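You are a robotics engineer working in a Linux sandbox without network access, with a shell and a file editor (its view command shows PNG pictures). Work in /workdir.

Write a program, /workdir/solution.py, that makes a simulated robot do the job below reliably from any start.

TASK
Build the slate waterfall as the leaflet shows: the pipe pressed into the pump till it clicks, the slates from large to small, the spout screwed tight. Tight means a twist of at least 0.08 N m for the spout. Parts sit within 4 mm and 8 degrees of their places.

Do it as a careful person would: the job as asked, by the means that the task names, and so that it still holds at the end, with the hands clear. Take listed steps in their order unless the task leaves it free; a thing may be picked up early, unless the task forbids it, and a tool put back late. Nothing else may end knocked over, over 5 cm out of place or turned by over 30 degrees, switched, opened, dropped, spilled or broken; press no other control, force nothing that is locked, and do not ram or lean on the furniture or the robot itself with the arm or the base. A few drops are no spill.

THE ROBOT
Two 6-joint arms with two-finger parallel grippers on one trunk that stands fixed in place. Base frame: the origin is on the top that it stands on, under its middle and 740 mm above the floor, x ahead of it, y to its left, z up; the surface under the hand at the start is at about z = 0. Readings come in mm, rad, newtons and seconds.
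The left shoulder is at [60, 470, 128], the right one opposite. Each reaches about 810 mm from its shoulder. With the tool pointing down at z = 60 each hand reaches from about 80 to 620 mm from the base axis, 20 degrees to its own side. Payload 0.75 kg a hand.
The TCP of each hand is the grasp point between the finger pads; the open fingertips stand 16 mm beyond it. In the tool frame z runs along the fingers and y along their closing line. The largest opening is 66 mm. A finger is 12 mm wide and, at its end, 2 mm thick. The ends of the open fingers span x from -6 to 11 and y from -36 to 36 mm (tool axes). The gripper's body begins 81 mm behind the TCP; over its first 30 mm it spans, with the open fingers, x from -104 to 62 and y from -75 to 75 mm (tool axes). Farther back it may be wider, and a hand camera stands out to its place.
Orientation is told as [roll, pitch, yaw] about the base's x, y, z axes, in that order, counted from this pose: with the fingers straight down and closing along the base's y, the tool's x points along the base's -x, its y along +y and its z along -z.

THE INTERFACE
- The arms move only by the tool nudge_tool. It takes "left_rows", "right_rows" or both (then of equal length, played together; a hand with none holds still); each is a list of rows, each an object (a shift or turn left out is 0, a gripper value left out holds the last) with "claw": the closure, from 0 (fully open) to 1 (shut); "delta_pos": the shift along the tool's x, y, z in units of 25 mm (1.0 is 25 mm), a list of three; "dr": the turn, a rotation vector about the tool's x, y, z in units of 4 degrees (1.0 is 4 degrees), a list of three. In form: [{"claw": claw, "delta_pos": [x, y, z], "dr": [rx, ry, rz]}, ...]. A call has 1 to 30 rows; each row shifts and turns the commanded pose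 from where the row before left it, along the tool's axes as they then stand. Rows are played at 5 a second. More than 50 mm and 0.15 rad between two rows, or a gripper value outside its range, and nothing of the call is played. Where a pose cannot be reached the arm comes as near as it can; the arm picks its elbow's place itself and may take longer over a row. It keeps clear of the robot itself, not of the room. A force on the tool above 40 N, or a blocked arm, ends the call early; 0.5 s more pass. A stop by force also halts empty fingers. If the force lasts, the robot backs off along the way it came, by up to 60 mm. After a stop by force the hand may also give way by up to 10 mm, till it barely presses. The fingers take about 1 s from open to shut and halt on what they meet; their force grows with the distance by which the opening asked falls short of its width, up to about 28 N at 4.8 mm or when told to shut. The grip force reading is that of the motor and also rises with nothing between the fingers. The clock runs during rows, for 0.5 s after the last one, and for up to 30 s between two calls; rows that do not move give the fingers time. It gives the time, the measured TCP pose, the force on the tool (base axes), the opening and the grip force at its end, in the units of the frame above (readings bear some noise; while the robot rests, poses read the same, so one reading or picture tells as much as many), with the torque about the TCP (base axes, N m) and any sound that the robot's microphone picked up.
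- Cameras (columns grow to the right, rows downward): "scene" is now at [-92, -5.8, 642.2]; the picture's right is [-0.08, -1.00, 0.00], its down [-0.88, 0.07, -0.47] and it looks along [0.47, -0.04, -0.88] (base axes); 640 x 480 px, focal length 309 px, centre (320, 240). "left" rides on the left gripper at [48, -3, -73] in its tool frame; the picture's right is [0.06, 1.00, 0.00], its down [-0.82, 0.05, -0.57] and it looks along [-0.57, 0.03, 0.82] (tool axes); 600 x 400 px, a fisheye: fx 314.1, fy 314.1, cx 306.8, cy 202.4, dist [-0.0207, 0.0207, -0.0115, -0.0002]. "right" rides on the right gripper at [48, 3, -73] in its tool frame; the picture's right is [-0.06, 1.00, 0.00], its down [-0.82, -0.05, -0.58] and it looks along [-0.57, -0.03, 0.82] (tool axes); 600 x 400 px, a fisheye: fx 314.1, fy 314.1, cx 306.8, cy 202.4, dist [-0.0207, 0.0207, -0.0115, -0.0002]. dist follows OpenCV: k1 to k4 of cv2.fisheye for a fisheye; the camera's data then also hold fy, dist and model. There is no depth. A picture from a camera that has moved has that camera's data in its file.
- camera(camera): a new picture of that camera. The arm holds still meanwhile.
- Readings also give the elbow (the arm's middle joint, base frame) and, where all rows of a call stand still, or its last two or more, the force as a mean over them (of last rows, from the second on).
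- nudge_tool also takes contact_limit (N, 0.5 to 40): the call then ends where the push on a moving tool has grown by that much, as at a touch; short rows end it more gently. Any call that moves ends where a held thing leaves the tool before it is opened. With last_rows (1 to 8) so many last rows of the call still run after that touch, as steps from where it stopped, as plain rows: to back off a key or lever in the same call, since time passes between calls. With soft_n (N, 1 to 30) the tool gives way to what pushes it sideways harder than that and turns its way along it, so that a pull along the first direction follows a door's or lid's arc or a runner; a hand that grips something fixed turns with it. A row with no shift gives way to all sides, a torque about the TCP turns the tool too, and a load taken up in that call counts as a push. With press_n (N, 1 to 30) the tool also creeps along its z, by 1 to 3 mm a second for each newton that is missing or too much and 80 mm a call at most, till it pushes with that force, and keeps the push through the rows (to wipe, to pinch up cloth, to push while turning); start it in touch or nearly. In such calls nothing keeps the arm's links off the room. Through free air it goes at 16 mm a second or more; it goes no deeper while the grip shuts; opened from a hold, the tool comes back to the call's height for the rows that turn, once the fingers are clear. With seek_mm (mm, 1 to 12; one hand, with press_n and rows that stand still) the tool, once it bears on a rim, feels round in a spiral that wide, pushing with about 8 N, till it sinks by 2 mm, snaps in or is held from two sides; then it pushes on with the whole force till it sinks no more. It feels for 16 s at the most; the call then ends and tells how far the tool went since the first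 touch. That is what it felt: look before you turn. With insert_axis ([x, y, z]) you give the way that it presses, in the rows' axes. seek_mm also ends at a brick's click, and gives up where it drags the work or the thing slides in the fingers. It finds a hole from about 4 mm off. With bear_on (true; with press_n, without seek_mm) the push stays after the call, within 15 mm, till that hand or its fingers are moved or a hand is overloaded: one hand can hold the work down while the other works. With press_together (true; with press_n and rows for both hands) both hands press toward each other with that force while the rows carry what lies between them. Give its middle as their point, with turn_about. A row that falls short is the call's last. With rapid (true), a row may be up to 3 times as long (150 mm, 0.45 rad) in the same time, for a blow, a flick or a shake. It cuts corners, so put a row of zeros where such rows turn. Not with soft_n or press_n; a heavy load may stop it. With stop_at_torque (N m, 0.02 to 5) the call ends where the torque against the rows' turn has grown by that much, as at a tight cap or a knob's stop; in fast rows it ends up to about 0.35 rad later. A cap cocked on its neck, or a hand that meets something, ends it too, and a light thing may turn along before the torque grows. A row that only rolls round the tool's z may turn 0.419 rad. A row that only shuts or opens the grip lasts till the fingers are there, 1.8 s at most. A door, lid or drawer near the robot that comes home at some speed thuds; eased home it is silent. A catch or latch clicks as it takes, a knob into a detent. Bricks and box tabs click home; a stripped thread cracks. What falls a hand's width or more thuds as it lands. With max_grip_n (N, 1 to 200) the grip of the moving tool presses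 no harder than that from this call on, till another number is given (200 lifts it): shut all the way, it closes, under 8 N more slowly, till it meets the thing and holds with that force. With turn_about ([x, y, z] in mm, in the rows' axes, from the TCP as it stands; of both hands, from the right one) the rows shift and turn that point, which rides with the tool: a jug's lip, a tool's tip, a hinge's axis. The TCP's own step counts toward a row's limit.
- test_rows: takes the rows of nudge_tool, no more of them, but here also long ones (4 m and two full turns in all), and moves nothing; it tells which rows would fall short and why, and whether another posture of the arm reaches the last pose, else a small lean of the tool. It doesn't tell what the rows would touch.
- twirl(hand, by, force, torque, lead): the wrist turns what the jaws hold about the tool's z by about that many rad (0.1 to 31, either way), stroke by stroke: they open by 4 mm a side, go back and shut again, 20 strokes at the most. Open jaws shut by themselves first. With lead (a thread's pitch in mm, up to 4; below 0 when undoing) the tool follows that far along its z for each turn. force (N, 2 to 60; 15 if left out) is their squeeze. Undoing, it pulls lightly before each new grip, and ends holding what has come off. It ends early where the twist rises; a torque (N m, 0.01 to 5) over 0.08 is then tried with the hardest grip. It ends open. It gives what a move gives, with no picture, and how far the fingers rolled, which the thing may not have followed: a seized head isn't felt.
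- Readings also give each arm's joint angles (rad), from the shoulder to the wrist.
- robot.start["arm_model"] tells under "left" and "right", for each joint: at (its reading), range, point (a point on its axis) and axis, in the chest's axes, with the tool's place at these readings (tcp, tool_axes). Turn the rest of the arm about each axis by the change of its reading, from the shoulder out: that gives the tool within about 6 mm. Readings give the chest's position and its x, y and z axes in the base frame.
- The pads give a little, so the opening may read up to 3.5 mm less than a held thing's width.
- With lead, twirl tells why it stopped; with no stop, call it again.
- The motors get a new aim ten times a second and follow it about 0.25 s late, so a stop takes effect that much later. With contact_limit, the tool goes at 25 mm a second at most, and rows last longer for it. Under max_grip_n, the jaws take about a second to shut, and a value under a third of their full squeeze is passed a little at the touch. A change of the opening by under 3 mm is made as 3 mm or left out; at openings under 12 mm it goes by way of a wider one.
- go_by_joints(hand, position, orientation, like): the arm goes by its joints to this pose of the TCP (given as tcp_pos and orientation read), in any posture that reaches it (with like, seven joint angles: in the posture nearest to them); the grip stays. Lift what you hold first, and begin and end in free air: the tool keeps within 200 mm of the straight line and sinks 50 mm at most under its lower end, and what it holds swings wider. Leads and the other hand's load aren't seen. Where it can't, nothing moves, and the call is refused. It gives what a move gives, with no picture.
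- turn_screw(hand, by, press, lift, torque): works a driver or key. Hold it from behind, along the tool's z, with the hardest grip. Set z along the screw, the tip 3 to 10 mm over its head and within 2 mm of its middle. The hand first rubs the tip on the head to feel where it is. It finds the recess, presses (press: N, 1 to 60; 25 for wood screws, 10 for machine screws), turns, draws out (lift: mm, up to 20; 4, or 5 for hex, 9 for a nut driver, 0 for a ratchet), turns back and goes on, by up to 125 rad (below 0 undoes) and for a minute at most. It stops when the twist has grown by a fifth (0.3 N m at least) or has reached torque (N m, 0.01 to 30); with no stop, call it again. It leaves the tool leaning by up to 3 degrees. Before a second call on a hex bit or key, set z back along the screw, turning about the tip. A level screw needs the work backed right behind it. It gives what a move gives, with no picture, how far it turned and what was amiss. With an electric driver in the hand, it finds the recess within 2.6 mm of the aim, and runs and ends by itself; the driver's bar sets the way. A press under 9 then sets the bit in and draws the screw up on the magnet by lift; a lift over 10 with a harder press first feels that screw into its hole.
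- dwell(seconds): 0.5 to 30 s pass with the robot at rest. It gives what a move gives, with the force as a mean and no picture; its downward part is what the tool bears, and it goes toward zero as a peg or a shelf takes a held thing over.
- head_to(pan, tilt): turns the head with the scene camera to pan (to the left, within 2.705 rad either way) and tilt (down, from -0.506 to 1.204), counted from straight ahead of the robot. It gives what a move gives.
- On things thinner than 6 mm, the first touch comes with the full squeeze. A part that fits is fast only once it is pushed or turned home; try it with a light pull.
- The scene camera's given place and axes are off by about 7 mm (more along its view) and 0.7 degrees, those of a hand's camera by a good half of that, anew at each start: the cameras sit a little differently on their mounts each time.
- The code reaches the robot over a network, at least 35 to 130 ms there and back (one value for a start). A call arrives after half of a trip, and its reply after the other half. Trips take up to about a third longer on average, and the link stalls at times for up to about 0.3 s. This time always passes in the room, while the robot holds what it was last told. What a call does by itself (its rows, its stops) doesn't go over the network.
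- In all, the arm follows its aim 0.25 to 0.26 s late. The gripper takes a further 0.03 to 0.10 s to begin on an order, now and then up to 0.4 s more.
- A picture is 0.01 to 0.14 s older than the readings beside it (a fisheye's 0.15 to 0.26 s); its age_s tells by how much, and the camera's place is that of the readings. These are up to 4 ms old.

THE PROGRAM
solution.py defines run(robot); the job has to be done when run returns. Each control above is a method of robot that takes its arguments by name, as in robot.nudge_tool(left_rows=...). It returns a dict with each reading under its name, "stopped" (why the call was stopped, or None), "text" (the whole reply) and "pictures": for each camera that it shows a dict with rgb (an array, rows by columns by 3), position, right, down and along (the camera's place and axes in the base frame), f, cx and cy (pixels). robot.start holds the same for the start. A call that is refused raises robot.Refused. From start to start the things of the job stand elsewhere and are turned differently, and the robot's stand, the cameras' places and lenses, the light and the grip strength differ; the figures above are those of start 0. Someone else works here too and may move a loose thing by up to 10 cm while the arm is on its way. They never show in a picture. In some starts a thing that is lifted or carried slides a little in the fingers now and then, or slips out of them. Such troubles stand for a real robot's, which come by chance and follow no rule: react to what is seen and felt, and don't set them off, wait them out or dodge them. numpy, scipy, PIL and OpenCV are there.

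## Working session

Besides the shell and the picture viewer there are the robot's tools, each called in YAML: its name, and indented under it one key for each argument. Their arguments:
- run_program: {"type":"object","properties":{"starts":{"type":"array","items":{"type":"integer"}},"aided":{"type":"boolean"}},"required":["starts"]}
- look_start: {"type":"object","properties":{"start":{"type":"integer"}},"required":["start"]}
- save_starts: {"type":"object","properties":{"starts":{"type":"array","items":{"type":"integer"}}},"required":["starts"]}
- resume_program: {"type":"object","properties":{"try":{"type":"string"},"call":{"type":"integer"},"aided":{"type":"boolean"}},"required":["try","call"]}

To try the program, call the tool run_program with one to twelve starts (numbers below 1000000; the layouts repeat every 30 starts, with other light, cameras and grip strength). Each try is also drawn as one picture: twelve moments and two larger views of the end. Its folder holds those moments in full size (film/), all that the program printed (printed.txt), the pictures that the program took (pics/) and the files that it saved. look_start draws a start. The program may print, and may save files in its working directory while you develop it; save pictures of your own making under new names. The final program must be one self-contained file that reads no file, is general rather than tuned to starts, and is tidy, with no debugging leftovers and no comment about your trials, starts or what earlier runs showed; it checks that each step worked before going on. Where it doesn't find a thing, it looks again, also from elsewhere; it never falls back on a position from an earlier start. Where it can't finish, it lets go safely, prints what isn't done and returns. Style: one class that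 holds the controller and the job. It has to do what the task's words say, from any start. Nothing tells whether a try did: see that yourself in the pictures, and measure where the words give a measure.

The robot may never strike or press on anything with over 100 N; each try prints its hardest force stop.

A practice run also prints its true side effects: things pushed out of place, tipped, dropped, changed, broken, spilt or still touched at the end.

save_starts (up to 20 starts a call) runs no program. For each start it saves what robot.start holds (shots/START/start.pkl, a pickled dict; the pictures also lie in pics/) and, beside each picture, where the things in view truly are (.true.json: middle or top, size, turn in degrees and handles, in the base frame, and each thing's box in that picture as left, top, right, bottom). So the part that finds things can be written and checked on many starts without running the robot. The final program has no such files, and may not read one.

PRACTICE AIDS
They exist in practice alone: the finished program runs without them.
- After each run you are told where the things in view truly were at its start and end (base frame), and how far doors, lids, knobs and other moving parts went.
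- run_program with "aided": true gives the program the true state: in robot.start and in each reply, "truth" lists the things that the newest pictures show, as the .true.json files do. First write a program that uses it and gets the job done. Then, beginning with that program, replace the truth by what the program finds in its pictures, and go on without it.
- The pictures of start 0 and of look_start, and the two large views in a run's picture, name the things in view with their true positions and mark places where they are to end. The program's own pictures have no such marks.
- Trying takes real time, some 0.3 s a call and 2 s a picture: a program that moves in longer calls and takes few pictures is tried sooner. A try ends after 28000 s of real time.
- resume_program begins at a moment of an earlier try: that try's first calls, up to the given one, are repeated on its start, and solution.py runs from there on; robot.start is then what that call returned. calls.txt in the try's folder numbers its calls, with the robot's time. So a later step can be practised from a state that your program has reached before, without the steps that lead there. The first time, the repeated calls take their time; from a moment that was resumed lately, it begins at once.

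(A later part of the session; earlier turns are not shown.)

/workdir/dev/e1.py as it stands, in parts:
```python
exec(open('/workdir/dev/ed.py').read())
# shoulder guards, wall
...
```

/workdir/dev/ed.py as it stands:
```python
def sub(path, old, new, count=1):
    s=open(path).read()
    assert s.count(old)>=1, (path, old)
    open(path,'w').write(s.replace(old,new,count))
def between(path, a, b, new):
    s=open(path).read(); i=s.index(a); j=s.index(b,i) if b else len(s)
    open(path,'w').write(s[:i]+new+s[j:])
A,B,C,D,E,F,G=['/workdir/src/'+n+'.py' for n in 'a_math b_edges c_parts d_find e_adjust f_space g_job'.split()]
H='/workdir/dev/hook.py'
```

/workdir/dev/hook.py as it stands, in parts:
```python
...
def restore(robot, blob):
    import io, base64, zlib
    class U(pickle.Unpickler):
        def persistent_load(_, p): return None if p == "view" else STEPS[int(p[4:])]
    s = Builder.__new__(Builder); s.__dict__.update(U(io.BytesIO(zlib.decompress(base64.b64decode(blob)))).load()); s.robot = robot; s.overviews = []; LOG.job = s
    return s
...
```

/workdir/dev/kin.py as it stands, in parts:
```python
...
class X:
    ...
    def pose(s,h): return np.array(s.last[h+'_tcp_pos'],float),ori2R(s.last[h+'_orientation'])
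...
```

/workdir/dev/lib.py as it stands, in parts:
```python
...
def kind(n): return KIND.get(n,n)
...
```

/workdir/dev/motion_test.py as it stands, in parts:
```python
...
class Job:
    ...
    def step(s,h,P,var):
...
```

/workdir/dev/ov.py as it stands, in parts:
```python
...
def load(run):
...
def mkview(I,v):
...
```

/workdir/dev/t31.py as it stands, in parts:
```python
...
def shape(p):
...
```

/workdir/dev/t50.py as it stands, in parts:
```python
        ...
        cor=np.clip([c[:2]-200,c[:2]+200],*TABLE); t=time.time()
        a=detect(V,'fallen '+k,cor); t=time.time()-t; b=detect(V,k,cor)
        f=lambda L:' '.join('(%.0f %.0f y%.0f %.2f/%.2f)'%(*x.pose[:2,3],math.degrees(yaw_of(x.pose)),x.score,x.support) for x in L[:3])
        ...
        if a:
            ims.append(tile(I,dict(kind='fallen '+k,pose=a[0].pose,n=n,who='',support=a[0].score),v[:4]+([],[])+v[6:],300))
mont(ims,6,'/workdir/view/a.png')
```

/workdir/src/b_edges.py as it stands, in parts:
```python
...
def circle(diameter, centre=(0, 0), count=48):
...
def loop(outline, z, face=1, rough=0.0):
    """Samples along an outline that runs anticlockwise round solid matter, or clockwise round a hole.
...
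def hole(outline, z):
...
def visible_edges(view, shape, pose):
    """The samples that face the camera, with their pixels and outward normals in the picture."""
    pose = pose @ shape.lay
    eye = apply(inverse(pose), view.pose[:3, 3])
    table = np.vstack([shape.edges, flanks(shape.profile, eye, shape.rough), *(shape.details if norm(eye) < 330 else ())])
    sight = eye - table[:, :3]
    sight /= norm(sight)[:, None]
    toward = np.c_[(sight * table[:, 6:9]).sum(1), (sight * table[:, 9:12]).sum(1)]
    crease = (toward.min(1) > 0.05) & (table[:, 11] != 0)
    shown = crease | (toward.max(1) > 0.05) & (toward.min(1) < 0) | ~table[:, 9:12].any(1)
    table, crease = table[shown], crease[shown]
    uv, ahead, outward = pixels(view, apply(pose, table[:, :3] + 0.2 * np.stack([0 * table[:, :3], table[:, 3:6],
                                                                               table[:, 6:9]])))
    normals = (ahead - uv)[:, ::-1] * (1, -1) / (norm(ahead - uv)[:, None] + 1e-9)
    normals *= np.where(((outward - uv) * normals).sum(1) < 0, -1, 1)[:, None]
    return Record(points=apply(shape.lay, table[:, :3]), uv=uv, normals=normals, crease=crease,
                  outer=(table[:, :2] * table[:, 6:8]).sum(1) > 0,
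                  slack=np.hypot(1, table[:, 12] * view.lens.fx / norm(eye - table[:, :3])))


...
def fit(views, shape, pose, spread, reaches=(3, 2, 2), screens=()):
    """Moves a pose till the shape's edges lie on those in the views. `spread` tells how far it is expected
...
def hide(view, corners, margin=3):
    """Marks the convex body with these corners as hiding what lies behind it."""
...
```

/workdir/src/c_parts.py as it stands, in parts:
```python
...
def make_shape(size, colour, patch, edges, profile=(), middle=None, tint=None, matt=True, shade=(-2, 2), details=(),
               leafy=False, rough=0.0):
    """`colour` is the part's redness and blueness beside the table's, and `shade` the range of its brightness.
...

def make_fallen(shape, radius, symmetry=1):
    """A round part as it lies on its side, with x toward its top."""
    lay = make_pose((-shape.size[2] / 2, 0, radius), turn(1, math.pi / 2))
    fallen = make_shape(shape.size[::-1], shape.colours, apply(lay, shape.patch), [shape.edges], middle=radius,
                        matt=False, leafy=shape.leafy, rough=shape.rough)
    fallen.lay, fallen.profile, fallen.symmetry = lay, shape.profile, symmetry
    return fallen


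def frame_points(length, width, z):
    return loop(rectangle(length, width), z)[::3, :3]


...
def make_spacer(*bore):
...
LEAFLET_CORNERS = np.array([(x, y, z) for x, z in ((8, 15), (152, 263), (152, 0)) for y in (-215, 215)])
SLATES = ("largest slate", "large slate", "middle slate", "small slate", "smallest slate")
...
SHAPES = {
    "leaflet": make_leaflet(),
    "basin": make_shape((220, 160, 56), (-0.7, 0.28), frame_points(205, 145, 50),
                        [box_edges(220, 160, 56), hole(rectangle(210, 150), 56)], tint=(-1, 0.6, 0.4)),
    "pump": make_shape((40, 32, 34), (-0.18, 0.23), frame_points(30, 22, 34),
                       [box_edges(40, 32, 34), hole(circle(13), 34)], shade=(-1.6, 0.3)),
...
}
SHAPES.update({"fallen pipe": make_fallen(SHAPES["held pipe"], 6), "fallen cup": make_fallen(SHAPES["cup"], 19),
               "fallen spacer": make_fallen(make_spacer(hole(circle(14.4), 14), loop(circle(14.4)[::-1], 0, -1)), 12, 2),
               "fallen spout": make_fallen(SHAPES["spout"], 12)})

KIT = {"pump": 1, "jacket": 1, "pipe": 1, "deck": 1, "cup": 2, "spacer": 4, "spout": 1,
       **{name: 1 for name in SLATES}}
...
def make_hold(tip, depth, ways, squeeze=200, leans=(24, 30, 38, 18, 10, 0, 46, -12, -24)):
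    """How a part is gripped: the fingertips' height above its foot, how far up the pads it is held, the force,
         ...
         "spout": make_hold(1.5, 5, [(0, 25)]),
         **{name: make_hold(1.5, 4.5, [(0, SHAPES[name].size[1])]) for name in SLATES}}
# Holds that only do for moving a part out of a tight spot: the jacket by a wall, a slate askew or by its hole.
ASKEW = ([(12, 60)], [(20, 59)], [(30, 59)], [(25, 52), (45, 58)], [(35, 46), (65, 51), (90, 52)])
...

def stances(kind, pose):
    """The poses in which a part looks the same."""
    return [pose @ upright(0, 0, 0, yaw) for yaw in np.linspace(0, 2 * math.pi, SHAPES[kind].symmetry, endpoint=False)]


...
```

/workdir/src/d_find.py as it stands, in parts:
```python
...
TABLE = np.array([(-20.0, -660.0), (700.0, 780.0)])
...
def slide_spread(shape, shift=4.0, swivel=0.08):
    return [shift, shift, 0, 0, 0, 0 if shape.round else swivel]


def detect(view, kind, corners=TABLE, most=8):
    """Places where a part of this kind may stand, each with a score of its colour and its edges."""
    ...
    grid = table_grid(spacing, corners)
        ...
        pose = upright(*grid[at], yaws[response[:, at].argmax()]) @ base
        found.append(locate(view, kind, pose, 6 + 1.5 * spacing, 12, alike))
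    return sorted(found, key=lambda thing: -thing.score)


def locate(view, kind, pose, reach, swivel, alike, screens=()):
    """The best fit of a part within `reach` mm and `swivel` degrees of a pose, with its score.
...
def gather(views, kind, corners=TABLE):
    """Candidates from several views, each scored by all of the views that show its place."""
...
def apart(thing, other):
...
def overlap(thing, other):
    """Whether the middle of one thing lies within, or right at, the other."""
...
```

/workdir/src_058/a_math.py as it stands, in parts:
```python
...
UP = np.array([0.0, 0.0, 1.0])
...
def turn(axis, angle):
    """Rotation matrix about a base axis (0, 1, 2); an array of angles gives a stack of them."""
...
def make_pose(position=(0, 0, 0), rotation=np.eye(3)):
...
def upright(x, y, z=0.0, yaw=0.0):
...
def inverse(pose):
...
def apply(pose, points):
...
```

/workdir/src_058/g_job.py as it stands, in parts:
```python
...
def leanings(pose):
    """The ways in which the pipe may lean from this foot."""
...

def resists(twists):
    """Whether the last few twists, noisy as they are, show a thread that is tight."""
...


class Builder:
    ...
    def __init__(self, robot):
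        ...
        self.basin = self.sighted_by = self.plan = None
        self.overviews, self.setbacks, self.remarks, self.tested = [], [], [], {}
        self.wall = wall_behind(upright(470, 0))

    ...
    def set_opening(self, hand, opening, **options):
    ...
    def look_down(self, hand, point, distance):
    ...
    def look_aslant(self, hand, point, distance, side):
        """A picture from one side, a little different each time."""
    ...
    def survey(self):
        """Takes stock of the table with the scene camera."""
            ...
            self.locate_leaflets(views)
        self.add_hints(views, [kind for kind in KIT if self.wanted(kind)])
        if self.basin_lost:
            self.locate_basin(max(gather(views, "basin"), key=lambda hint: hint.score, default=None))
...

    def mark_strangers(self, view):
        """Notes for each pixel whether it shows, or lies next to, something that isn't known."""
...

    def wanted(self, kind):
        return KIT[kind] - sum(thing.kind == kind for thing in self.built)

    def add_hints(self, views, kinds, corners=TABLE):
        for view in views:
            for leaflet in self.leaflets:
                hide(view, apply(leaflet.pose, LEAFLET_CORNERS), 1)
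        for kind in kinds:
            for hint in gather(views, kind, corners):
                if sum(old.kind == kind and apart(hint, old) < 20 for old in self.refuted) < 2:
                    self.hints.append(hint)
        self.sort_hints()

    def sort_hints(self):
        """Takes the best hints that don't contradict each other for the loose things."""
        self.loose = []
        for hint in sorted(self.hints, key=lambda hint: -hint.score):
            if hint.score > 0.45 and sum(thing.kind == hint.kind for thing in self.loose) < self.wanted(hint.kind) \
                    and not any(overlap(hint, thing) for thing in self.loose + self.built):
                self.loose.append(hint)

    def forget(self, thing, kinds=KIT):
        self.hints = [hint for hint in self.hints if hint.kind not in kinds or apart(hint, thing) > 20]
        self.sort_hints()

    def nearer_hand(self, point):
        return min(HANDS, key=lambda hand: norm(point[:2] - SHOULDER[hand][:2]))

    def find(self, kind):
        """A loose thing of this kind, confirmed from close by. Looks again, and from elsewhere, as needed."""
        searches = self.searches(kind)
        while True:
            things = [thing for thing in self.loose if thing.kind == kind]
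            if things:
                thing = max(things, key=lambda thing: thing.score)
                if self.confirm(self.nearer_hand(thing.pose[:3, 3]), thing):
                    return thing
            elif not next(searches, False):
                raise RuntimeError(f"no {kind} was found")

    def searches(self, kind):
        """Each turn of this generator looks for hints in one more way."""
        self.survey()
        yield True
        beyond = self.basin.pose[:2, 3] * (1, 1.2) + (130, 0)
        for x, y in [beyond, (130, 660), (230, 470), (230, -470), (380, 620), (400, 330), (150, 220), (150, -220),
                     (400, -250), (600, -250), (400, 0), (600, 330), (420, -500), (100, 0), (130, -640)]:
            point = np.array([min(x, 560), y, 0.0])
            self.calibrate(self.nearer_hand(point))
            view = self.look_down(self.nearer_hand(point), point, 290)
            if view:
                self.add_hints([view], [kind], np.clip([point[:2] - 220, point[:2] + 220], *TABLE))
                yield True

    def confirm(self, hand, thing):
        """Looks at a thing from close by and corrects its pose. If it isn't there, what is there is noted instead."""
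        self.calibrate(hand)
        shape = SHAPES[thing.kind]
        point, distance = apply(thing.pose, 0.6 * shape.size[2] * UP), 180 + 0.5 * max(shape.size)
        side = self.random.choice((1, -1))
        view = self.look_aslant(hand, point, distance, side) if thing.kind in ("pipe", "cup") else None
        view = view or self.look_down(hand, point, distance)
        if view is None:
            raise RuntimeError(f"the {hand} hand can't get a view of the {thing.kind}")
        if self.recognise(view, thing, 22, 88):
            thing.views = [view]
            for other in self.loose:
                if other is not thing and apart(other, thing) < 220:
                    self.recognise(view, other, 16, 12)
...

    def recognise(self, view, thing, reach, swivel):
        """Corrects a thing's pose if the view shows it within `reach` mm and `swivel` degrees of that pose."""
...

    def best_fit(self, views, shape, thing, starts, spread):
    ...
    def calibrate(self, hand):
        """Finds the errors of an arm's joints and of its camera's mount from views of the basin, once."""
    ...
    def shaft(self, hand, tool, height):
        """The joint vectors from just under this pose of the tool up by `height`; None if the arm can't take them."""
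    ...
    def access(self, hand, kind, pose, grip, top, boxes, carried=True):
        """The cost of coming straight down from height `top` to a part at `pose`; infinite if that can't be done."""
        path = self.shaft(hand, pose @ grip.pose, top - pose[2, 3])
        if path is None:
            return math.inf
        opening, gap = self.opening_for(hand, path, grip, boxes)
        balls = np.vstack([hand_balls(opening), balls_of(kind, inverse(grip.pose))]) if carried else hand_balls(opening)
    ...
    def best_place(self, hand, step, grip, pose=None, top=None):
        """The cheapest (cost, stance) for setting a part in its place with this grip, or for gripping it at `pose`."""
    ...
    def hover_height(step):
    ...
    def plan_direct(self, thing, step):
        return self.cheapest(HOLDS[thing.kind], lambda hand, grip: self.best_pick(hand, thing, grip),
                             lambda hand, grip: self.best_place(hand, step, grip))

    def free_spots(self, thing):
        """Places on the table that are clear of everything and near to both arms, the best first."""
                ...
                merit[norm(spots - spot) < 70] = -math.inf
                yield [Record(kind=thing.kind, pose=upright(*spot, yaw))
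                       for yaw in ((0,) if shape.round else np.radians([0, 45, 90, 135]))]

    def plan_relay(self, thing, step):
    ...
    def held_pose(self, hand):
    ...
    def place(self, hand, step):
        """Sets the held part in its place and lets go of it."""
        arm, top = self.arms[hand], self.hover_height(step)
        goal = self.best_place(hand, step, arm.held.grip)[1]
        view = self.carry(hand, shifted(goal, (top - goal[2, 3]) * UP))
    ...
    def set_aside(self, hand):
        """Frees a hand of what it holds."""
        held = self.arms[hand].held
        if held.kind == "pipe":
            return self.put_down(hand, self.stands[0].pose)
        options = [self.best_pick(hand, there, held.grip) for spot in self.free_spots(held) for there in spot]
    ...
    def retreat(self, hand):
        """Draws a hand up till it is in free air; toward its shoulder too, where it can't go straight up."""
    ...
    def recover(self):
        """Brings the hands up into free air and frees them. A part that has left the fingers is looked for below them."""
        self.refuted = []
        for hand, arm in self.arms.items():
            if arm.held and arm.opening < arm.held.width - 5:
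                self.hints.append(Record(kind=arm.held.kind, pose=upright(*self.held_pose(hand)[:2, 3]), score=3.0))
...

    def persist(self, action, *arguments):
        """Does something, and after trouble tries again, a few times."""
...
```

View /workdir/view/a.png

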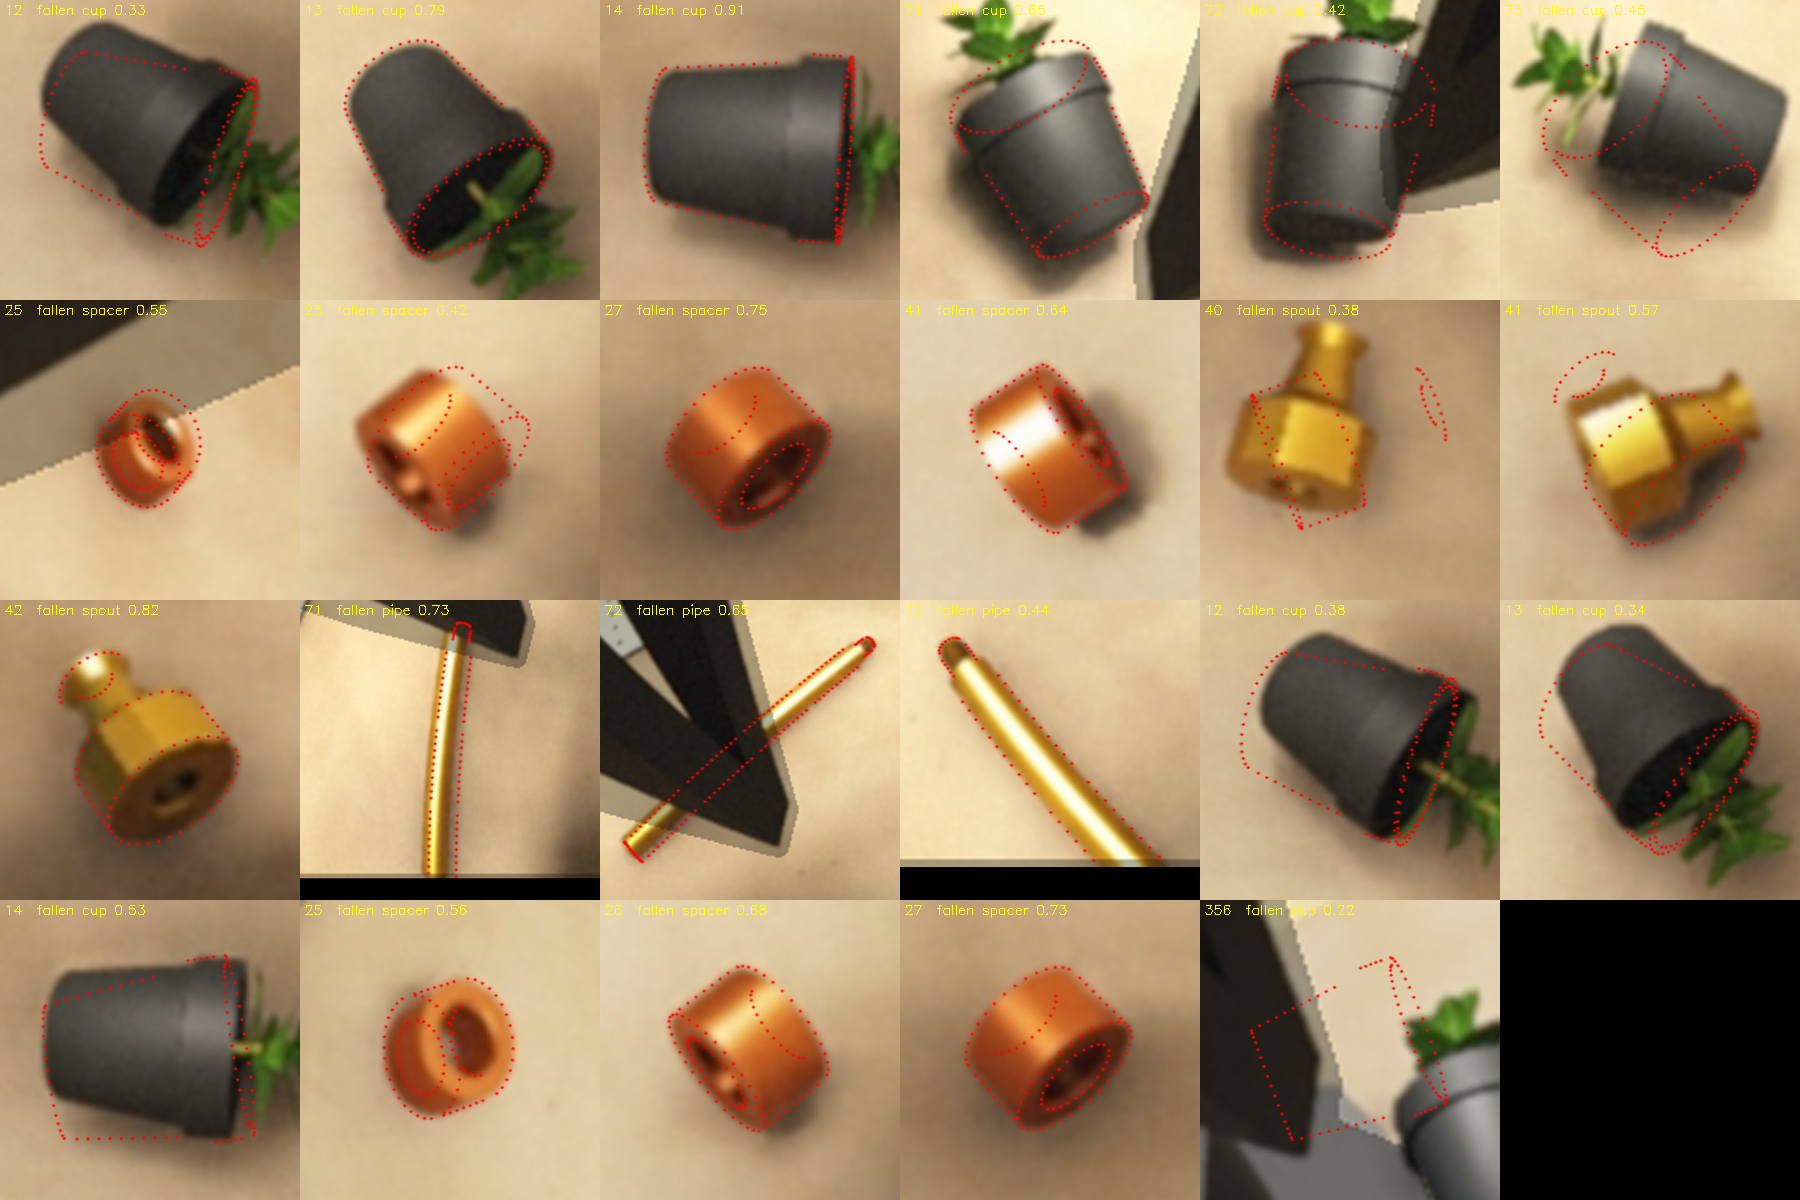

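```bash
cd /workdir; cat > /tmp/e2.py <<'EOF'
exec(open('/workdir/dev/ed.py').read())
sub(B,'''    shown = crease | (toward.max(1) > 0.05) & (toward.min(1) < 0) | ~table[:, 9:12].any(1)
    table, crease = table[shown], crease[shown]
''','''    outer = (table[:, :2] * table[:, 6:8]).sum(1) > 0
    shown = crease | (np.where(outer, toward.max(1), toward[:, 1]) > 0.05) & (toward.min(1) < 0) | ~table[:, 9:12].any(1)
    table, crease, outer = table[shown], crease[shown], outer[shown]
''')
sub(B,'''crease=crease,
                  outer=(table[:, :2] * table[:, 6:8]).sum(1) > 0,
''','''crease=crease, outer=outer,
''')
sub(C,'''def make_fallen(shape, radius, symmetry=1):
    """A round part as it lies on its side, with x toward its top."""''','''def make_fallen(shape, radius, edges=(), profile=(), symmetry=1):
    """A round part as it lies on its side, with x toward its top. More of its edges and profile may show then."""''')
sub(C,'''[shape.edges], middle=radius,
                        matt=False, leafy=shape.leafy, rough=shape.rough)
    fallen.lay, fallen.profile, fallen.symmetry = lay, shape.profile, symmetry''','''[shape.edges, *edges],
                        middle=radius, matt=False, leafy=shape.leafy, rough=shape.rough)
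    fallen.lay, fallen.profile, fallen.symmetry = lay, [*shape.profile, *profile], symmetry''')
sub(C,'''make_fallen(make_spacer(hole(circle(14.4), 14), loop(circle(14.4)[::-1], 0, -1)), 12, 2),
               "fallen spout": make_fallen(SHAPES["spout"], 12)})''','''make_fallen(SHAPES["spacer"], 12, [loop(circle(14.4)[::-1], 0, -1)], symmetry=2),
               "fallen spout": make_fallen(SHAPES["spout"], 12, profile=[(6.3, 16, 5, 23)])})''')
sub(D,'''    return [shift, shift, 0, 0, 0, 0 if shape.round else swivel]''','''    """How a part on the table may be off its supposed pose; a tapered one that has fallen may lie aslope."""
    return [shift, shift, 0, 0, 0.06 * (shape.symmetry == 1 and shape.size[2] > 20), 0 if shape.round else swivel]''')
sub(D,'''locate(view, kind, pose, 6 + 1.5 * spacing, 12, alike))''','''locate(view, kind, pose, 6 + 1.5 * spacing, 12 if kind == standing(kind) else 180, alike))''')
sub(C,'''def stances(kind, pose):''','''def standing(kind):
    return kind.removeprefix("fallen ")


def stances(kind, pose):''')
EOF
python3 /tmp/e2.py; cd dev; python3 t50.py; cat > t51.py <<'EOF'
from ov import *
F,I=load('058_start199')
for ns,k,P in (((12,13,14),'cup',(100,151,0,-.78)),((71,72,73),'cup',(81,133,0,-1.0)),((40,41,42),'spout',(330,-181,0,.52)),((25,26,27),'spacer',(240,-251,0,.8))):
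    V=[mkview(I,F[n]['views'][-1]) for n in ns]
    R=max((fit(V,SHAPES['fallen '+k],upright(*P)@upright(x,y)@make_pose(rotation=turn(1,a)),[3,3,2,0,.15,.1],(8,6,4,3,2,2)) for a in (-.2,0,.2) for x in (-3,0,3) for y in (-3,0,3)),key=lambda r:r.support)
    print(k,R.pose[:3,3],np.degrees(Rotation.from_matrix(R.pose[:3,:3]).as_euler('xyz')),R.support,apply(R.pose,SHAPES['fallen '+k].middle*UP))
EOF
python3 t51.py
```

```text
058_start199 12 cup 0.9s FALLEN (101 150 y-46 0.90/0.79) (101 150 y-46 0.88/0.78) (129 158 y42 0.23/0.31) UP (103 138 y0 0.22/0.29)
058_start199 13 cup 0.8s FALLEN (100 150 y-46 0.85/0.72) (100 150 y-46 0.85/0.72) (109 164 y35 0.30/0.44) UP (105 141 y0 0.22/0.27)
058_start199 14 cup 0.7s FALLEN (101 151 y-46 0.81/0.68) (105 154 y-51 0.50/0.44) (104 141 y-57 0.36/0.33) UP (93 141 y0 0.21/0.28)
058_start199 71 cup 0.8s FALLEN (200 -74 y-72 0.86/0.73) (200 -74 y-72 0.86/0.73) (78 137 y-59 0.59/0.53) UP (196 -62 y0 0.91/0.86) (196 -62 y0 0.91/0.86) (81 142 y0 0.34/0.34)
058_start199 72 cup 0.6s FALLEN (80 136 y-55 0.58/0.56) (83 107 y4 0.40/0.50) (112 132 y-149 0.28/0.23) UP (197 -61 y0 0.91/0.91) (197 -61 y0 0.89/0.89) (75 143 y0 0.45/0.48)
058_start199 73 cup 0.7s FALLEN (82 140 y-53 0.49/0.47) (81 139 y-55 0.44/0.42) (68 110 y29 0.26/0.25) UP (99 155 y0 0.25/0.29)
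058_start199 25 spacer 0.4s FALLEN (240 -250 y45 0.79/0.79) (429 -378 y77 0.57/0.57) (429 -378 y77 0.48/0.48) UP (334 -375 y0 0.88/0.88) (243 -377 y0 0.84/0.89) (436 -376 y0 0.79/0.87)
058_start199 26 spacer 0.2s FALLEN (240 -250 y-134 0.79/0.79) (280 -303 y-15 0.09/0.14) (293 -263 y-20 0.04/0.04) UP (241 -247 y0 0.31/0.31) (280 -293 y0 0.08/0.10) (294 -265 y0 0.02/0.03)
058_start199 27 spacer 0.3s FALLEN (240 -251 y46 0.83/0.83) (237 -377 y46 0.47/0.47) (238 -377 y48 0.44/0.44) UP (243 -378 y0 0.89/0.89) (244 -248 y0 0.41/0.41) (436 -377 y0 0.00/0.00)
058_start199 41 spacer 0.4s FALLEN (239 -251 y46 0.70/0.70) (324 -184 y-154 0.55/0.56) (339 -183 y-160 0.36/0.45) UP (328 -183 y0 0.41/0.41) (239 -254 y0 0.23/0.26) (364 -227 y0 0.05/0.06)
058_start199 40 spout 0.5s FALLEN (332 -180 y30 0.91/0.91) (335 -172 y114 0.41/0.41) (327 -180 y-66 0.37/0.37) UP (324 -184 y0 0.48/0.48)
058_start199 41 spout 0.3s FALLEN (331 -180 y29 0.80/0.80) (344 -173 y-163 0.30/0.38) UP (323 -186 y0 0.31/0.37)
058_start199 42 spout 0.4s FALLEN (333 -180 y30 0.86/0.86) (344 -175 y28 0.49/0.49) (239 -262 y50 0.27/0.43) UP (331 -186 y0 0.35/0.35)
058_start199 71 pipe 1.7s FALLEN (198 226 y-77 0.74/0.89) (190 261 y-77 0.73/0.89) (201 214 y103 0.68/0.77) UP (156 264 y0 0.00/0.01)
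058_start199 72 pipe 1.5s FALLEN (202 220 y-76 0.65/0.83) (200 220 y103 0.61/0.64) (195 242 y-77 0.36/0.38) UP (230 -36 y-0 0.10/0.29) (255 -72 y-0 0.09/0.33)
058_start199 73 pipe 1.7s FALLEN (202 220 y-77 0.44/0.93) (202 221 y103 0.35/0.69) (195 231 y-72 0.31/0.58) UP (-0 41 y0 0.15/0.68) (-31 -86 y0 0.11/0.36) (-36 72 y0 0.09/0.29)
057_start199 12 cup 0.6s FALLEN (101 151 y-46 0.94/0.82) (128 159 y45 0.25/0.35) (104 145 y-32 0.22/0.20) UP (100 141 y0 0.16/0.21)
057_start199 13 cup 0.8s FALLEN (101 150 y-46 0.90/0.75) (101 150 y-46 0.89/0.74) (111 164 y35 0.27/0.40) UP (106 141 y0 0.24/0.28)
057_start199 14 cup 0.8s FALLEN (103 151 y-47 0.79/0.70) (103 151 y-46 0.77/0.68) (112 148 y-34 0.33/0.29) UP (101 135 y0 0.18/0.19)
057_start199 25 spacer 0.4s FALLEN (238 -254 y-136 0.75/0.75) (429 -378 y75 0.57/0.57) (429 -378 y76 0.53/0.53) UP (334 -375 y0 0.89/0.89) (243 -377 y0 0.85/0.90) (436 -376 y0 0.70/0.87)
057_start199 26 spacer 0.5s FALLEN (237 -254 y43 0.72/0.73) (237 -254 y-136 0.71/0.71) (290 -282 y-25 0.19/0.29) UP (238 -251 y0 0.39/0.39) (238 -251 y0 0.36/0.36) (279 -295 y0 0.10/0.12)
057_start199 27 spacer 0.3s FALLEN (238 -254 y45 0.83/0.83) (238 -376 y47 0.50/0.50) (237 -250 y-77 0.30/0.33) UP (243 -378 y0 0.88/0.88) (242 -251 y0 0.37/0.37) (238 -254 y0 0.30/0.33)
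056_start198 356 cup 0.6s FALLEN (42 -349 y156 0.51/0.47) (42 -349 y156 0.50/0.47) (31 -340 y153 0.30/0.36) UP (69 -364 y0 0.34/0.39)
cup [100.31 150.96  -0.04] [ -0.02  -0.81 -44.88] 0.7179336 [100.12 151.16  18.96]
cup [ 82.19 132.44   1.57] [ -0.35 -10.84 -53.64] 0.7293205 [ 80.16 135.39  20.23]
spout [ 331.44 -180.36    1.4 ] [-0.   -0.8  29.84] 0.8813046 [ 331.3  -180.44   13.4 ]
spacer [ 239.85 -250.59    0.76] [ 0.   -0.29 45.57] 0.8011993 [ 239.8  -250.63   12.75]
```

View /workdir/view/a.png

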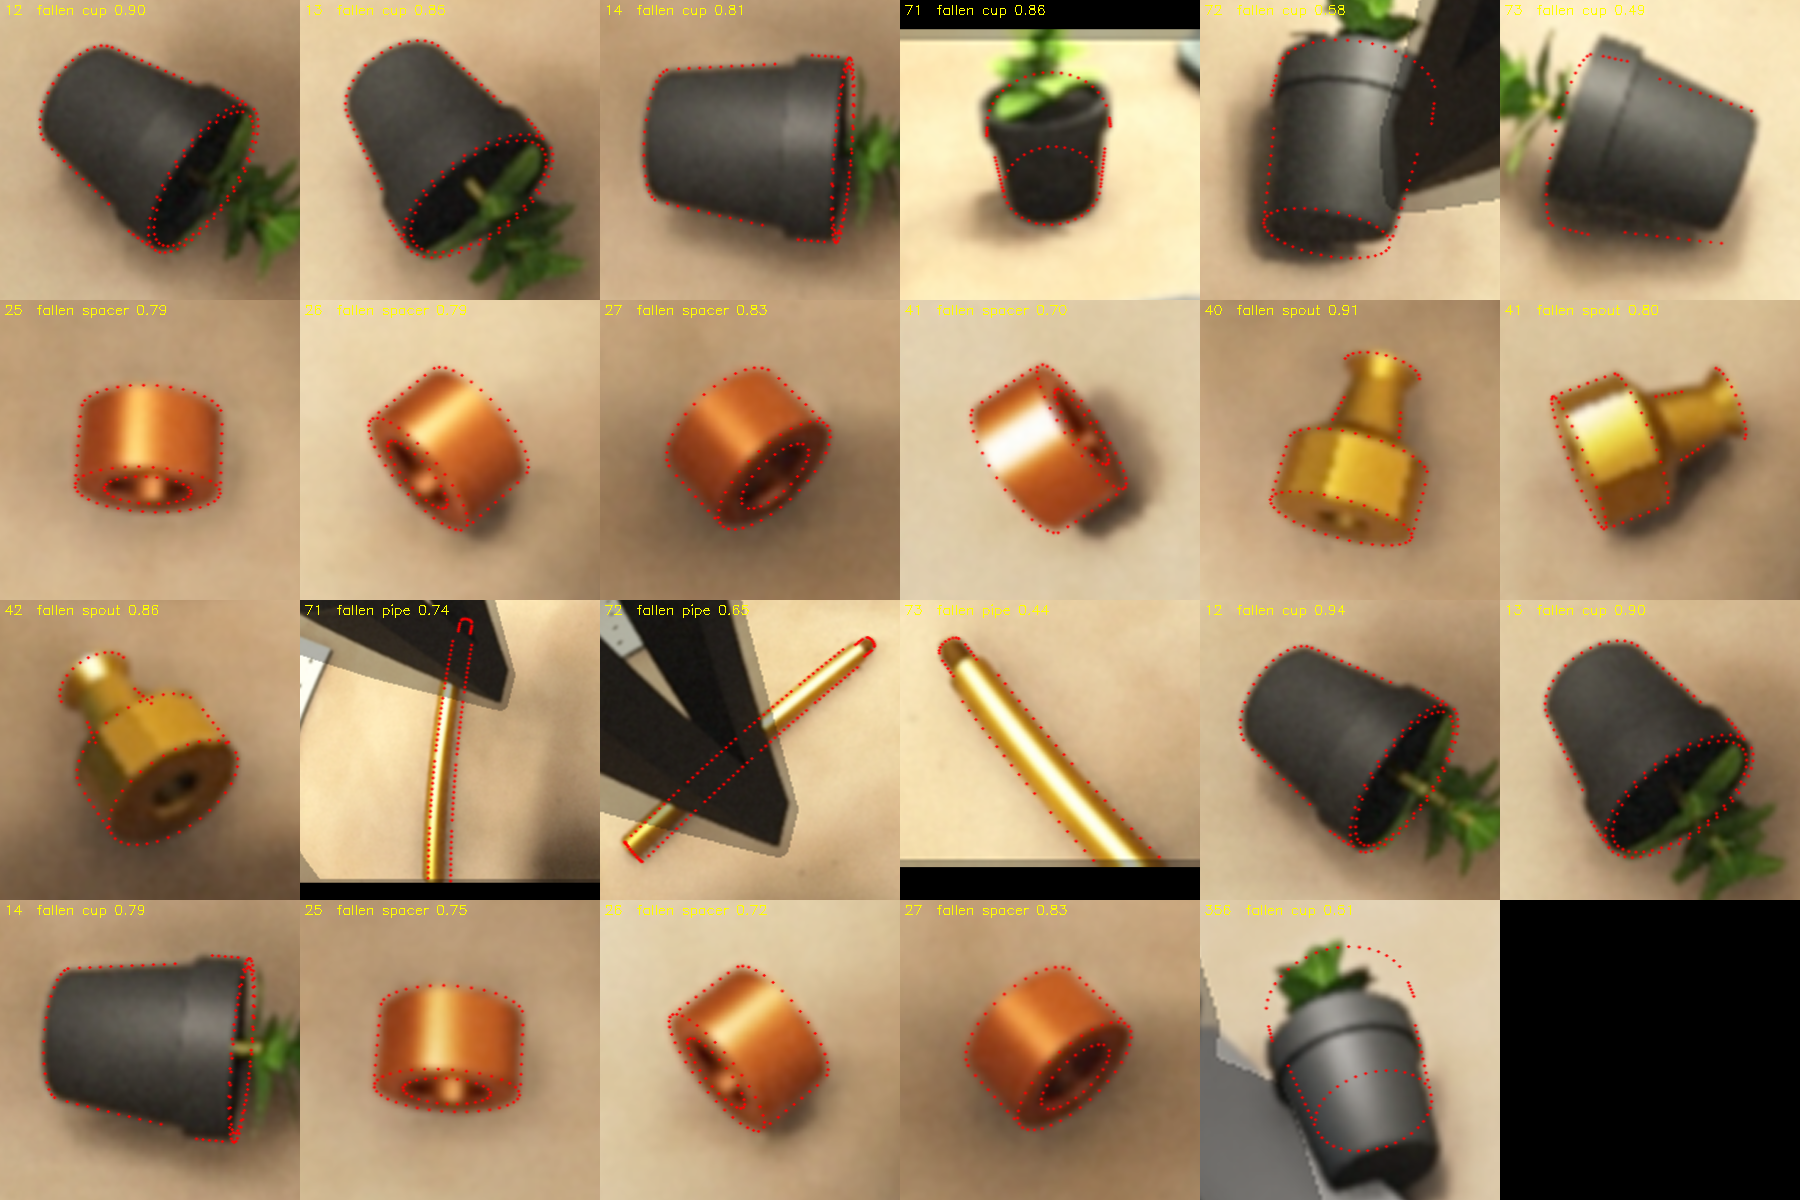

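```bash
cd /workdir; cat > /tmp/e3.py <<'EOF'
exec(open('/workdir/dev/ed.py').read())
sub(D,'''    """How a part on the table may be off its supposed pose; a tapered one that has fallen may lie aslope."""
    return [shift, shift, 0, 0, 0.06 * (shape.symmetry == 1 and shape.size[2] > 20), 0 if shape.round else swivel]''','''    return [shift, shift, 0, 0, 0, 0 if shape.round else swivel]''')
sub(D,'''12 if kind == standing(kind) else 180, alike))''','''180 if kind in FALLEN else 12, alike))''')
between(C,'def make_fallen','def frame_points','''def make_fallen(shape, height, slope=0.0, edges=(), profile=(), symmetry=1):
    """A round part as it lies on its side, with its middle at this height and x toward its top.
    More of its edges and profile may show then."""
    lay = make_pose(height * UP, turn(1, math.pi / 2 - slope)) @ upright(0, 0, -shape.size[2] / 2)
    fallen = make_shape(shape.size[::-1], shape.colours, apply(lay, shape.patch), [shape.edges, *edges],
                        middle=height, matt=False, leafy=shape.leafy, rough=shape.rough)
    fallen.lay, fallen.profile, fallen.symmetry = lay, [*shape.profile, *profile], symmetry
    return fallen


''')
between(C,'SHAPES.update(','KIT = ','''FALLEN = {"fallen pipe": make_fallen(SHAPES["held pipe"], 6), "fallen cup": make_fallen(SHAPES["cup"], 19),
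          "tipped cup": make_fallen(SHAPES["cup"], 20, slope=0.19),
          "fallen spacer": make_fallen(SHAPES["spacer"], 12, edges=[loop(circle(14.4)[::-1], 0, -1)], symmetry=2),
          "fallen spout": make_fallen(SHAPES["spout"], 12.5, profile=[(6.3, 16, 5, 23)])}
SHAPES.update(FALLEN)
''')
sub(C,'''    return kind.removeprefix("fallen ")
''','''    return kind.split()[-1] if kind in FALLEN else kind
''')
sub(C,'''         **{name: make_hold(1.5, 4.5, [(0, SHAPES[name].size[1])]) for name in SLATES}}
''','''         **{name: make_hold(1.5, 4.5, [(0, SHAPES[name].size[1])]) for name in SLATES},
         **{name: make_hold(tip, depth, [(heading, SHAPES[name].size[1], x) for heading in (0, 180)], squeeze,
                            leans=(-44, -38, -24, 0, 24, 38, 46))
            for name, tip, depth, x, squeeze in zip(FALLEN, (0.8, 8.5, 9.5, 4.7, 5.5), (3.5, 10.5, 10.5, 6, 5),
                                                    (-36, 0, 0, 2.5, -6), (200, 15, 15, 200, 200))}}
''')
sub(C,'''def standing(kind):''','''def righted(kind, grip):
    """The same grip in the frame that the part has when it stands upright."""
    return Record(**{**vars(grip), "pose": inverse(SHAPES[kind].lay) @ grip.pose})


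def standing(kind):''')
# ---- job
sub(G,'''        self.overviews, self.setbacks, self.remarks, self.tested = [], [], [], {}
''','''        self.overviews, self.setbacks, self.remarks, self.astray, self.tested = [], [], [], set(), {}
''')
sub(G,'''        self.add_hints(views, [kind for kind in KIT if self.wanted(kind)])
''','''        self.add_hints(views)
''')
between(G,'    def wanted(self, kind):','    def nearer_hand','''    def wanted(self, kind):
        return KIT[standing(kind)] - sum(thing.kind == standing(kind) for thing in self.built)

    def add_hints(self, views, corners=TABLE, kinds=KIT):
        """Notes where the parts that are still wanted may stand or, if one of their kind has gone astray, lie."""
        for view in views:
            for leaflet in self.leaflets:
                hide(view, apply(leaflet.pose, LEAFLET_CORNERS), 1)
        for kind in [*kinds, *(kind for kind in FALLEN if standing(kind) in self.astray & set(kinds))]:
            for hint in gather(views, kind, np.clip(corners, *TABLE)) if self.wanted(kind) else ():
                if sum(old.kind == kind and apart(hint, old) < 20 for old in self.refuted) < 2:
                    self.hints.append(hint)
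        self.sort_hints()

    def sort_hints(self):
        """Takes the best hints that don't contradict each other for the loose things."""
        self.loose = []
        for hint in sorted(self.hints, key=lambda hint: -hint.score):
            if hint.score > 0.45 and len(self.at_hand(standing(hint.kind))) < self.wanted(hint.kind) \\
                    and not any(overlap(hint, thing) for thing in self.loose + self.built):
                self.loose.append(hint)

    def at_hand(self, kind):
        return [thing for thing in self.loose if standing(thing.kind) == kind]

    def forget(self, thing, kinds=SHAPES):
        self.hints = [hint for hint in self.hints if hint.kind not in kinds or apart(hint, thing) > 20]
        self.sort_hints()

''')
between(G,'    def find(self, kind):','    def recognise','''    def find(self, kind):
        """A loose thing of this kind, confirmed from close by. Looks again, and from elsewhere, as needed."""
        searches = self.searches(kind)
        while True:
            if self.at_hand(kind):
                thing = self.at_hand(kind)[0]
                if self.confirm(self.nearer_hand(thing.pose[:3, 3]), thing):
                    return thing
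            elif not next(searches, False):
                self.astray.add(kind)
                raise RuntimeError(f"no {kind} was found")

    def searches(self, kind):
        """Each turn of this generator looks for hints in one more way."""
        self.survey()
        yield True
        beyond = self.basin.pose[:2, 3] * (1, 1.2) + (130, 0)
        for x, y in [beyond, (130, 660), (230, 470), (230, -470), (380, 620), (400, 330), (150, 220), (150, -220),
                     (400, -250), (600, -250), (400, 0), (600, 330), (420, -500), (100, 0), (130, -640)]:
            self.scan(np.array([min(x, 560), y, 0.0]), kind)
            yield True

    def scan(self, point, kind):
        """Looks for parts of one kind round a point of the table."""
        self.calibrate(self.nearer_hand(point))
        view = self.look_down(self.nearer_hand(point), point, 290)
        if view:
            self.add_hints([view], point[:2] + [[-220], [220]], [kind])

    def confirm(self, hand, thing):
        """Looks at a thing from close by and corrects its pose. If it isn't there, what is there is noted instead."""
        self.calibrate(hand)
        shape = SHAPES[thing.kind]
        point, distance = apply(thing.pose, 0.6 * shape.size[2] * UP), 180 + 0.5 * max(shape.size)
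        side = self.random.choice((1, -1))
        view = self.look_aslant(hand, point, distance, side) if thing.kind in ("pipe", "cup", *FALLEN) else None
        view = view or self.look_down(hand, point, distance)
        if view is None:
            raise RuntimeError(f"the {hand} hand can't get a view of the {thing.kind}")
        found, thing.views = self.recognise(view, thing, 22, 180), [view]
        if found and thing.kind in ("pipe", *FALLEN):
            thing.views += filter(None, [self.look_aslant(hand, point, distance, -side)])
            result = self.best_fit(thing.views, shape, thing, *doubts(thing))
            thing.pose, found = result.pose, thing.kind == "pipe" or result.support > 0.55
        if found:
            for other in self.loose:
                if other is not thing and apart(other, thing) < 220:
                    self.recognise(view, other, 16, 12)
            for view in thing.views:
                self.mark_strangers(view)
        else:
            self.refuted.append(thing)
            self.forget(thing, [thing.kind])
            self.add_hints([view], thing.pose[:2, 3] + [[-140], [140]])
        return found

''')
sub(G,'''def resists(twists):''','''def doubts(thing):
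    """What one view leaves open, as poses to start from and a spread: how the pipe leans in its stand,
    or how far along its length, and which way round, a fallen part lies."""
    shape = SHAPES[thing.kind]
    if thing.kind == "pipe":
        return leanings(thing.pose), [1, 1, 0, 0.03, 0.03, 0]
    return [thing.pose @ upright(share * shape.size[0], 0, 0, yaw) for share in np.linspace(-0.25, 0.25, 11)
            for yaw in (0, math.pi)], slide_spread(shape)


def resists(twists):''')
sub(G,'''        path = self.shaft(hand, pose @ grip.pose, top - pose[2, 3])
        if path is None:
            return math.inf
''','''        path = self.shaft(hand, pose @ grip.pose, top - pose[2, 3]) if grip.pose[2, 2] < -0.6 else None
        if path is None:
            return math.inf
''')
sub(G,'''self.best_place(hand, step, grip))

    def free_spots''','''self.best_place(hand, step, righted(thing.kind, grip)))

    def free_spots''')
sub(G,'''                yield [Record(kind=thing.kind, pose=upright(*spot, yaw))
                       for yaw in ((0,) if shape.round else np.radians([0, 45, 90, 135]))]
''','''                yield [Record(kind=thing.kind, pose=upright(*spot, yaw))
                       for yaw in np.radians(np.arange(0, 360 / shape.symmetry, 45))]
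''')
sub(G,'''        """Sets the held part in its place and lets go of it."""
        arm, top = self.arms[hand], self.hover_height(step)
''','''        """Sets the held part in its place, upright however it lay, and lets go of it."""
        arm, top = self.arms[hand], self.hover_height(step)
        arm.held.pose, arm.held.grip = arm.held.pose @ SHAPES[arm.held.kind].lay, righted(arm.held.kind, arm.held.grip)
        arm.held.kind = step.kind
''')
sub(G,'''        if held.kind == "pipe":
            return self.put_down''','''        if held.kind == "pipe" and self.stands:
            return self.put_down''')
between(G,'''        self.refuted = []
        for hand, arm in self.arms.items():
            if arm.held and''','    def persist','''        self.refuted, dropped = [], {}
        for hand, arm in self.arms.items():
            if arm.held and arm.opening < arm.held.width - 5:
                dropped[standing(arm.held.kind)] = self.held_pose(hand)[:3, 3] * (1, 1, 0)
                self.astray.update(dropped)
                arm.held = None
            if not arm.parked:
                if arm.held is None:
                    self.set_opening(hand, arm.opening + 12)
                self.retreat(hand)
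        if self.basin_lost:
            self.survey()
        for hand, arm in self.arms.items():
            if arm.held:
                self.set_aside(hand)
                self.sighted_by = None
        for kind, point in dropped.items():
            self.scan(point, kind)

''')
sub(H,'s.robot = robot; s.overviews = [];','s.robot = robot; s.overviews = []; s.__dict__.setdefault("astray", set());')
EOF
python3 /tmp/e3.py; grep -n "at_hand\|things = " src/g_job.py; cd dev; sed -i "s/a=detect(V,'fallen '+k,cor)/a=sorted([h for g in FALLEN if standing(g)==k for h in detect(V,g,cor)],key=lambda h:-h.score)/; s/kind='fallen '+k,pose/kind=a[0].kind,pose/" t50.py; python3 t50.py | grep cup; ls t*.py | tr '\n' ' '; grep -l "shots" *.py
```

```text
200:        things = [thing for thing in (*self.leaflets, *self.stands, *self.loose, *self.built)
377:            if hint.score > 0.45 and len(self.at_hand(standing(hint.kind))) < self.wanted(hint.kind) \
381:    def at_hand(self, kind):
395:            if self.at_hand(kind):
396:                thing = self.at_hand(kind)[0]
058_start199 12 cup 1.3s FALLEN (100 151 y-45 0.69/0.64) (100 151 y-45 0.69/0.64) (99 152 y-49 0.61/0.56) UP (103 138 y0 0.22/0.29)
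058_start199 13 cup 1.4s FALLEN (100 151 y-45 0.78/0.65) (100 151 y-45 0.76/0.64) (98 152 y-48 0.67/0.60) UP (105 141 y0 0.22/0.27)
058_start199 14 cup 1.2s FALLEN (101 152 y-45 0.95/0.83) (103 149 y-50 0.59/0.49) (105 154 y-51 0.51/0.43) UP (93 141 y0 0.21/0.28)
058_start199 71 cup 1.8s FALLEN (201 -77 y-71 0.94/0.78) (201 -76 y-72 0.92/0.77) (80 135 y-53 0.89/0.74) UP (196 -62 y0 0.91/0.86) (196 -62 y0 0.91/0.86) (81 142 y0 0.34/0.34)
058_start199 72 cup 1.4s FALLEN (204 -74 y-61 0.92/0.76) (81 135 y-55 0.88/0.73) (81 135 y-54 0.87/0.72) UP (197 -61 y0 0.91/0.91) (197 -61 y0 0.89/0.89) (75 143 y0 0.45/0.48)
058_start199 73 cup 1.4s FALLEN (80 135 y-52 0.99/0.83) (80 135 y-52 0.99/0.82) (82 140 y-55 0.51/0.50) UP (99 155 y0 0.25/0.29)
057_start199 12 cup 1.2s FALLEN (101 152 y-45 0.84/0.73) (100 152 y-50 0.63/0.58) (100 145 y-45 0.41/0.36) UP (100 141 y0 0.16/0.21)
057_start199 13 cup 1.3s FALLEN (101 151 y-45 0.85/0.72) (101 151 y-45 0.83/0.71) (99 152 y-48 0.72/0.60) UP (106 141 y0 0.24/0.28)
057_start199 14 cup 1.3s FALLEN (102 152 y-45 0.89/0.81) (102 152 y-45 0.88/0.80) (107 147 y-34 0.56/0.48) UP (101 135 y0 0.18/0.19)
056_start198 356 cup 1.2s FALLEN (55 -358 y157 0.92/0.89) (43 -350 y156 0.53/0.49) (41 -351 y167 0.51/0.43) UP (69 -364 y0 0.34/0.39)
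t.py t1.py t10.py t11.py t12.py t13.py t14.py t15.py t16.py t17.py t18.py t19.py t2.py t20.py t21.py t22.py t3.py t30.py t31.py t32.py t33.py t34.py t35.py t36.py t37.py t4.py t40.py t41.py t42.py t43.py t44.py t5.py t50.py t51.py t5b.py t6.py t7.py t8.py t9.py kin0.py
lst.py
mc.py
plan.py
t1.py
t43.py
```

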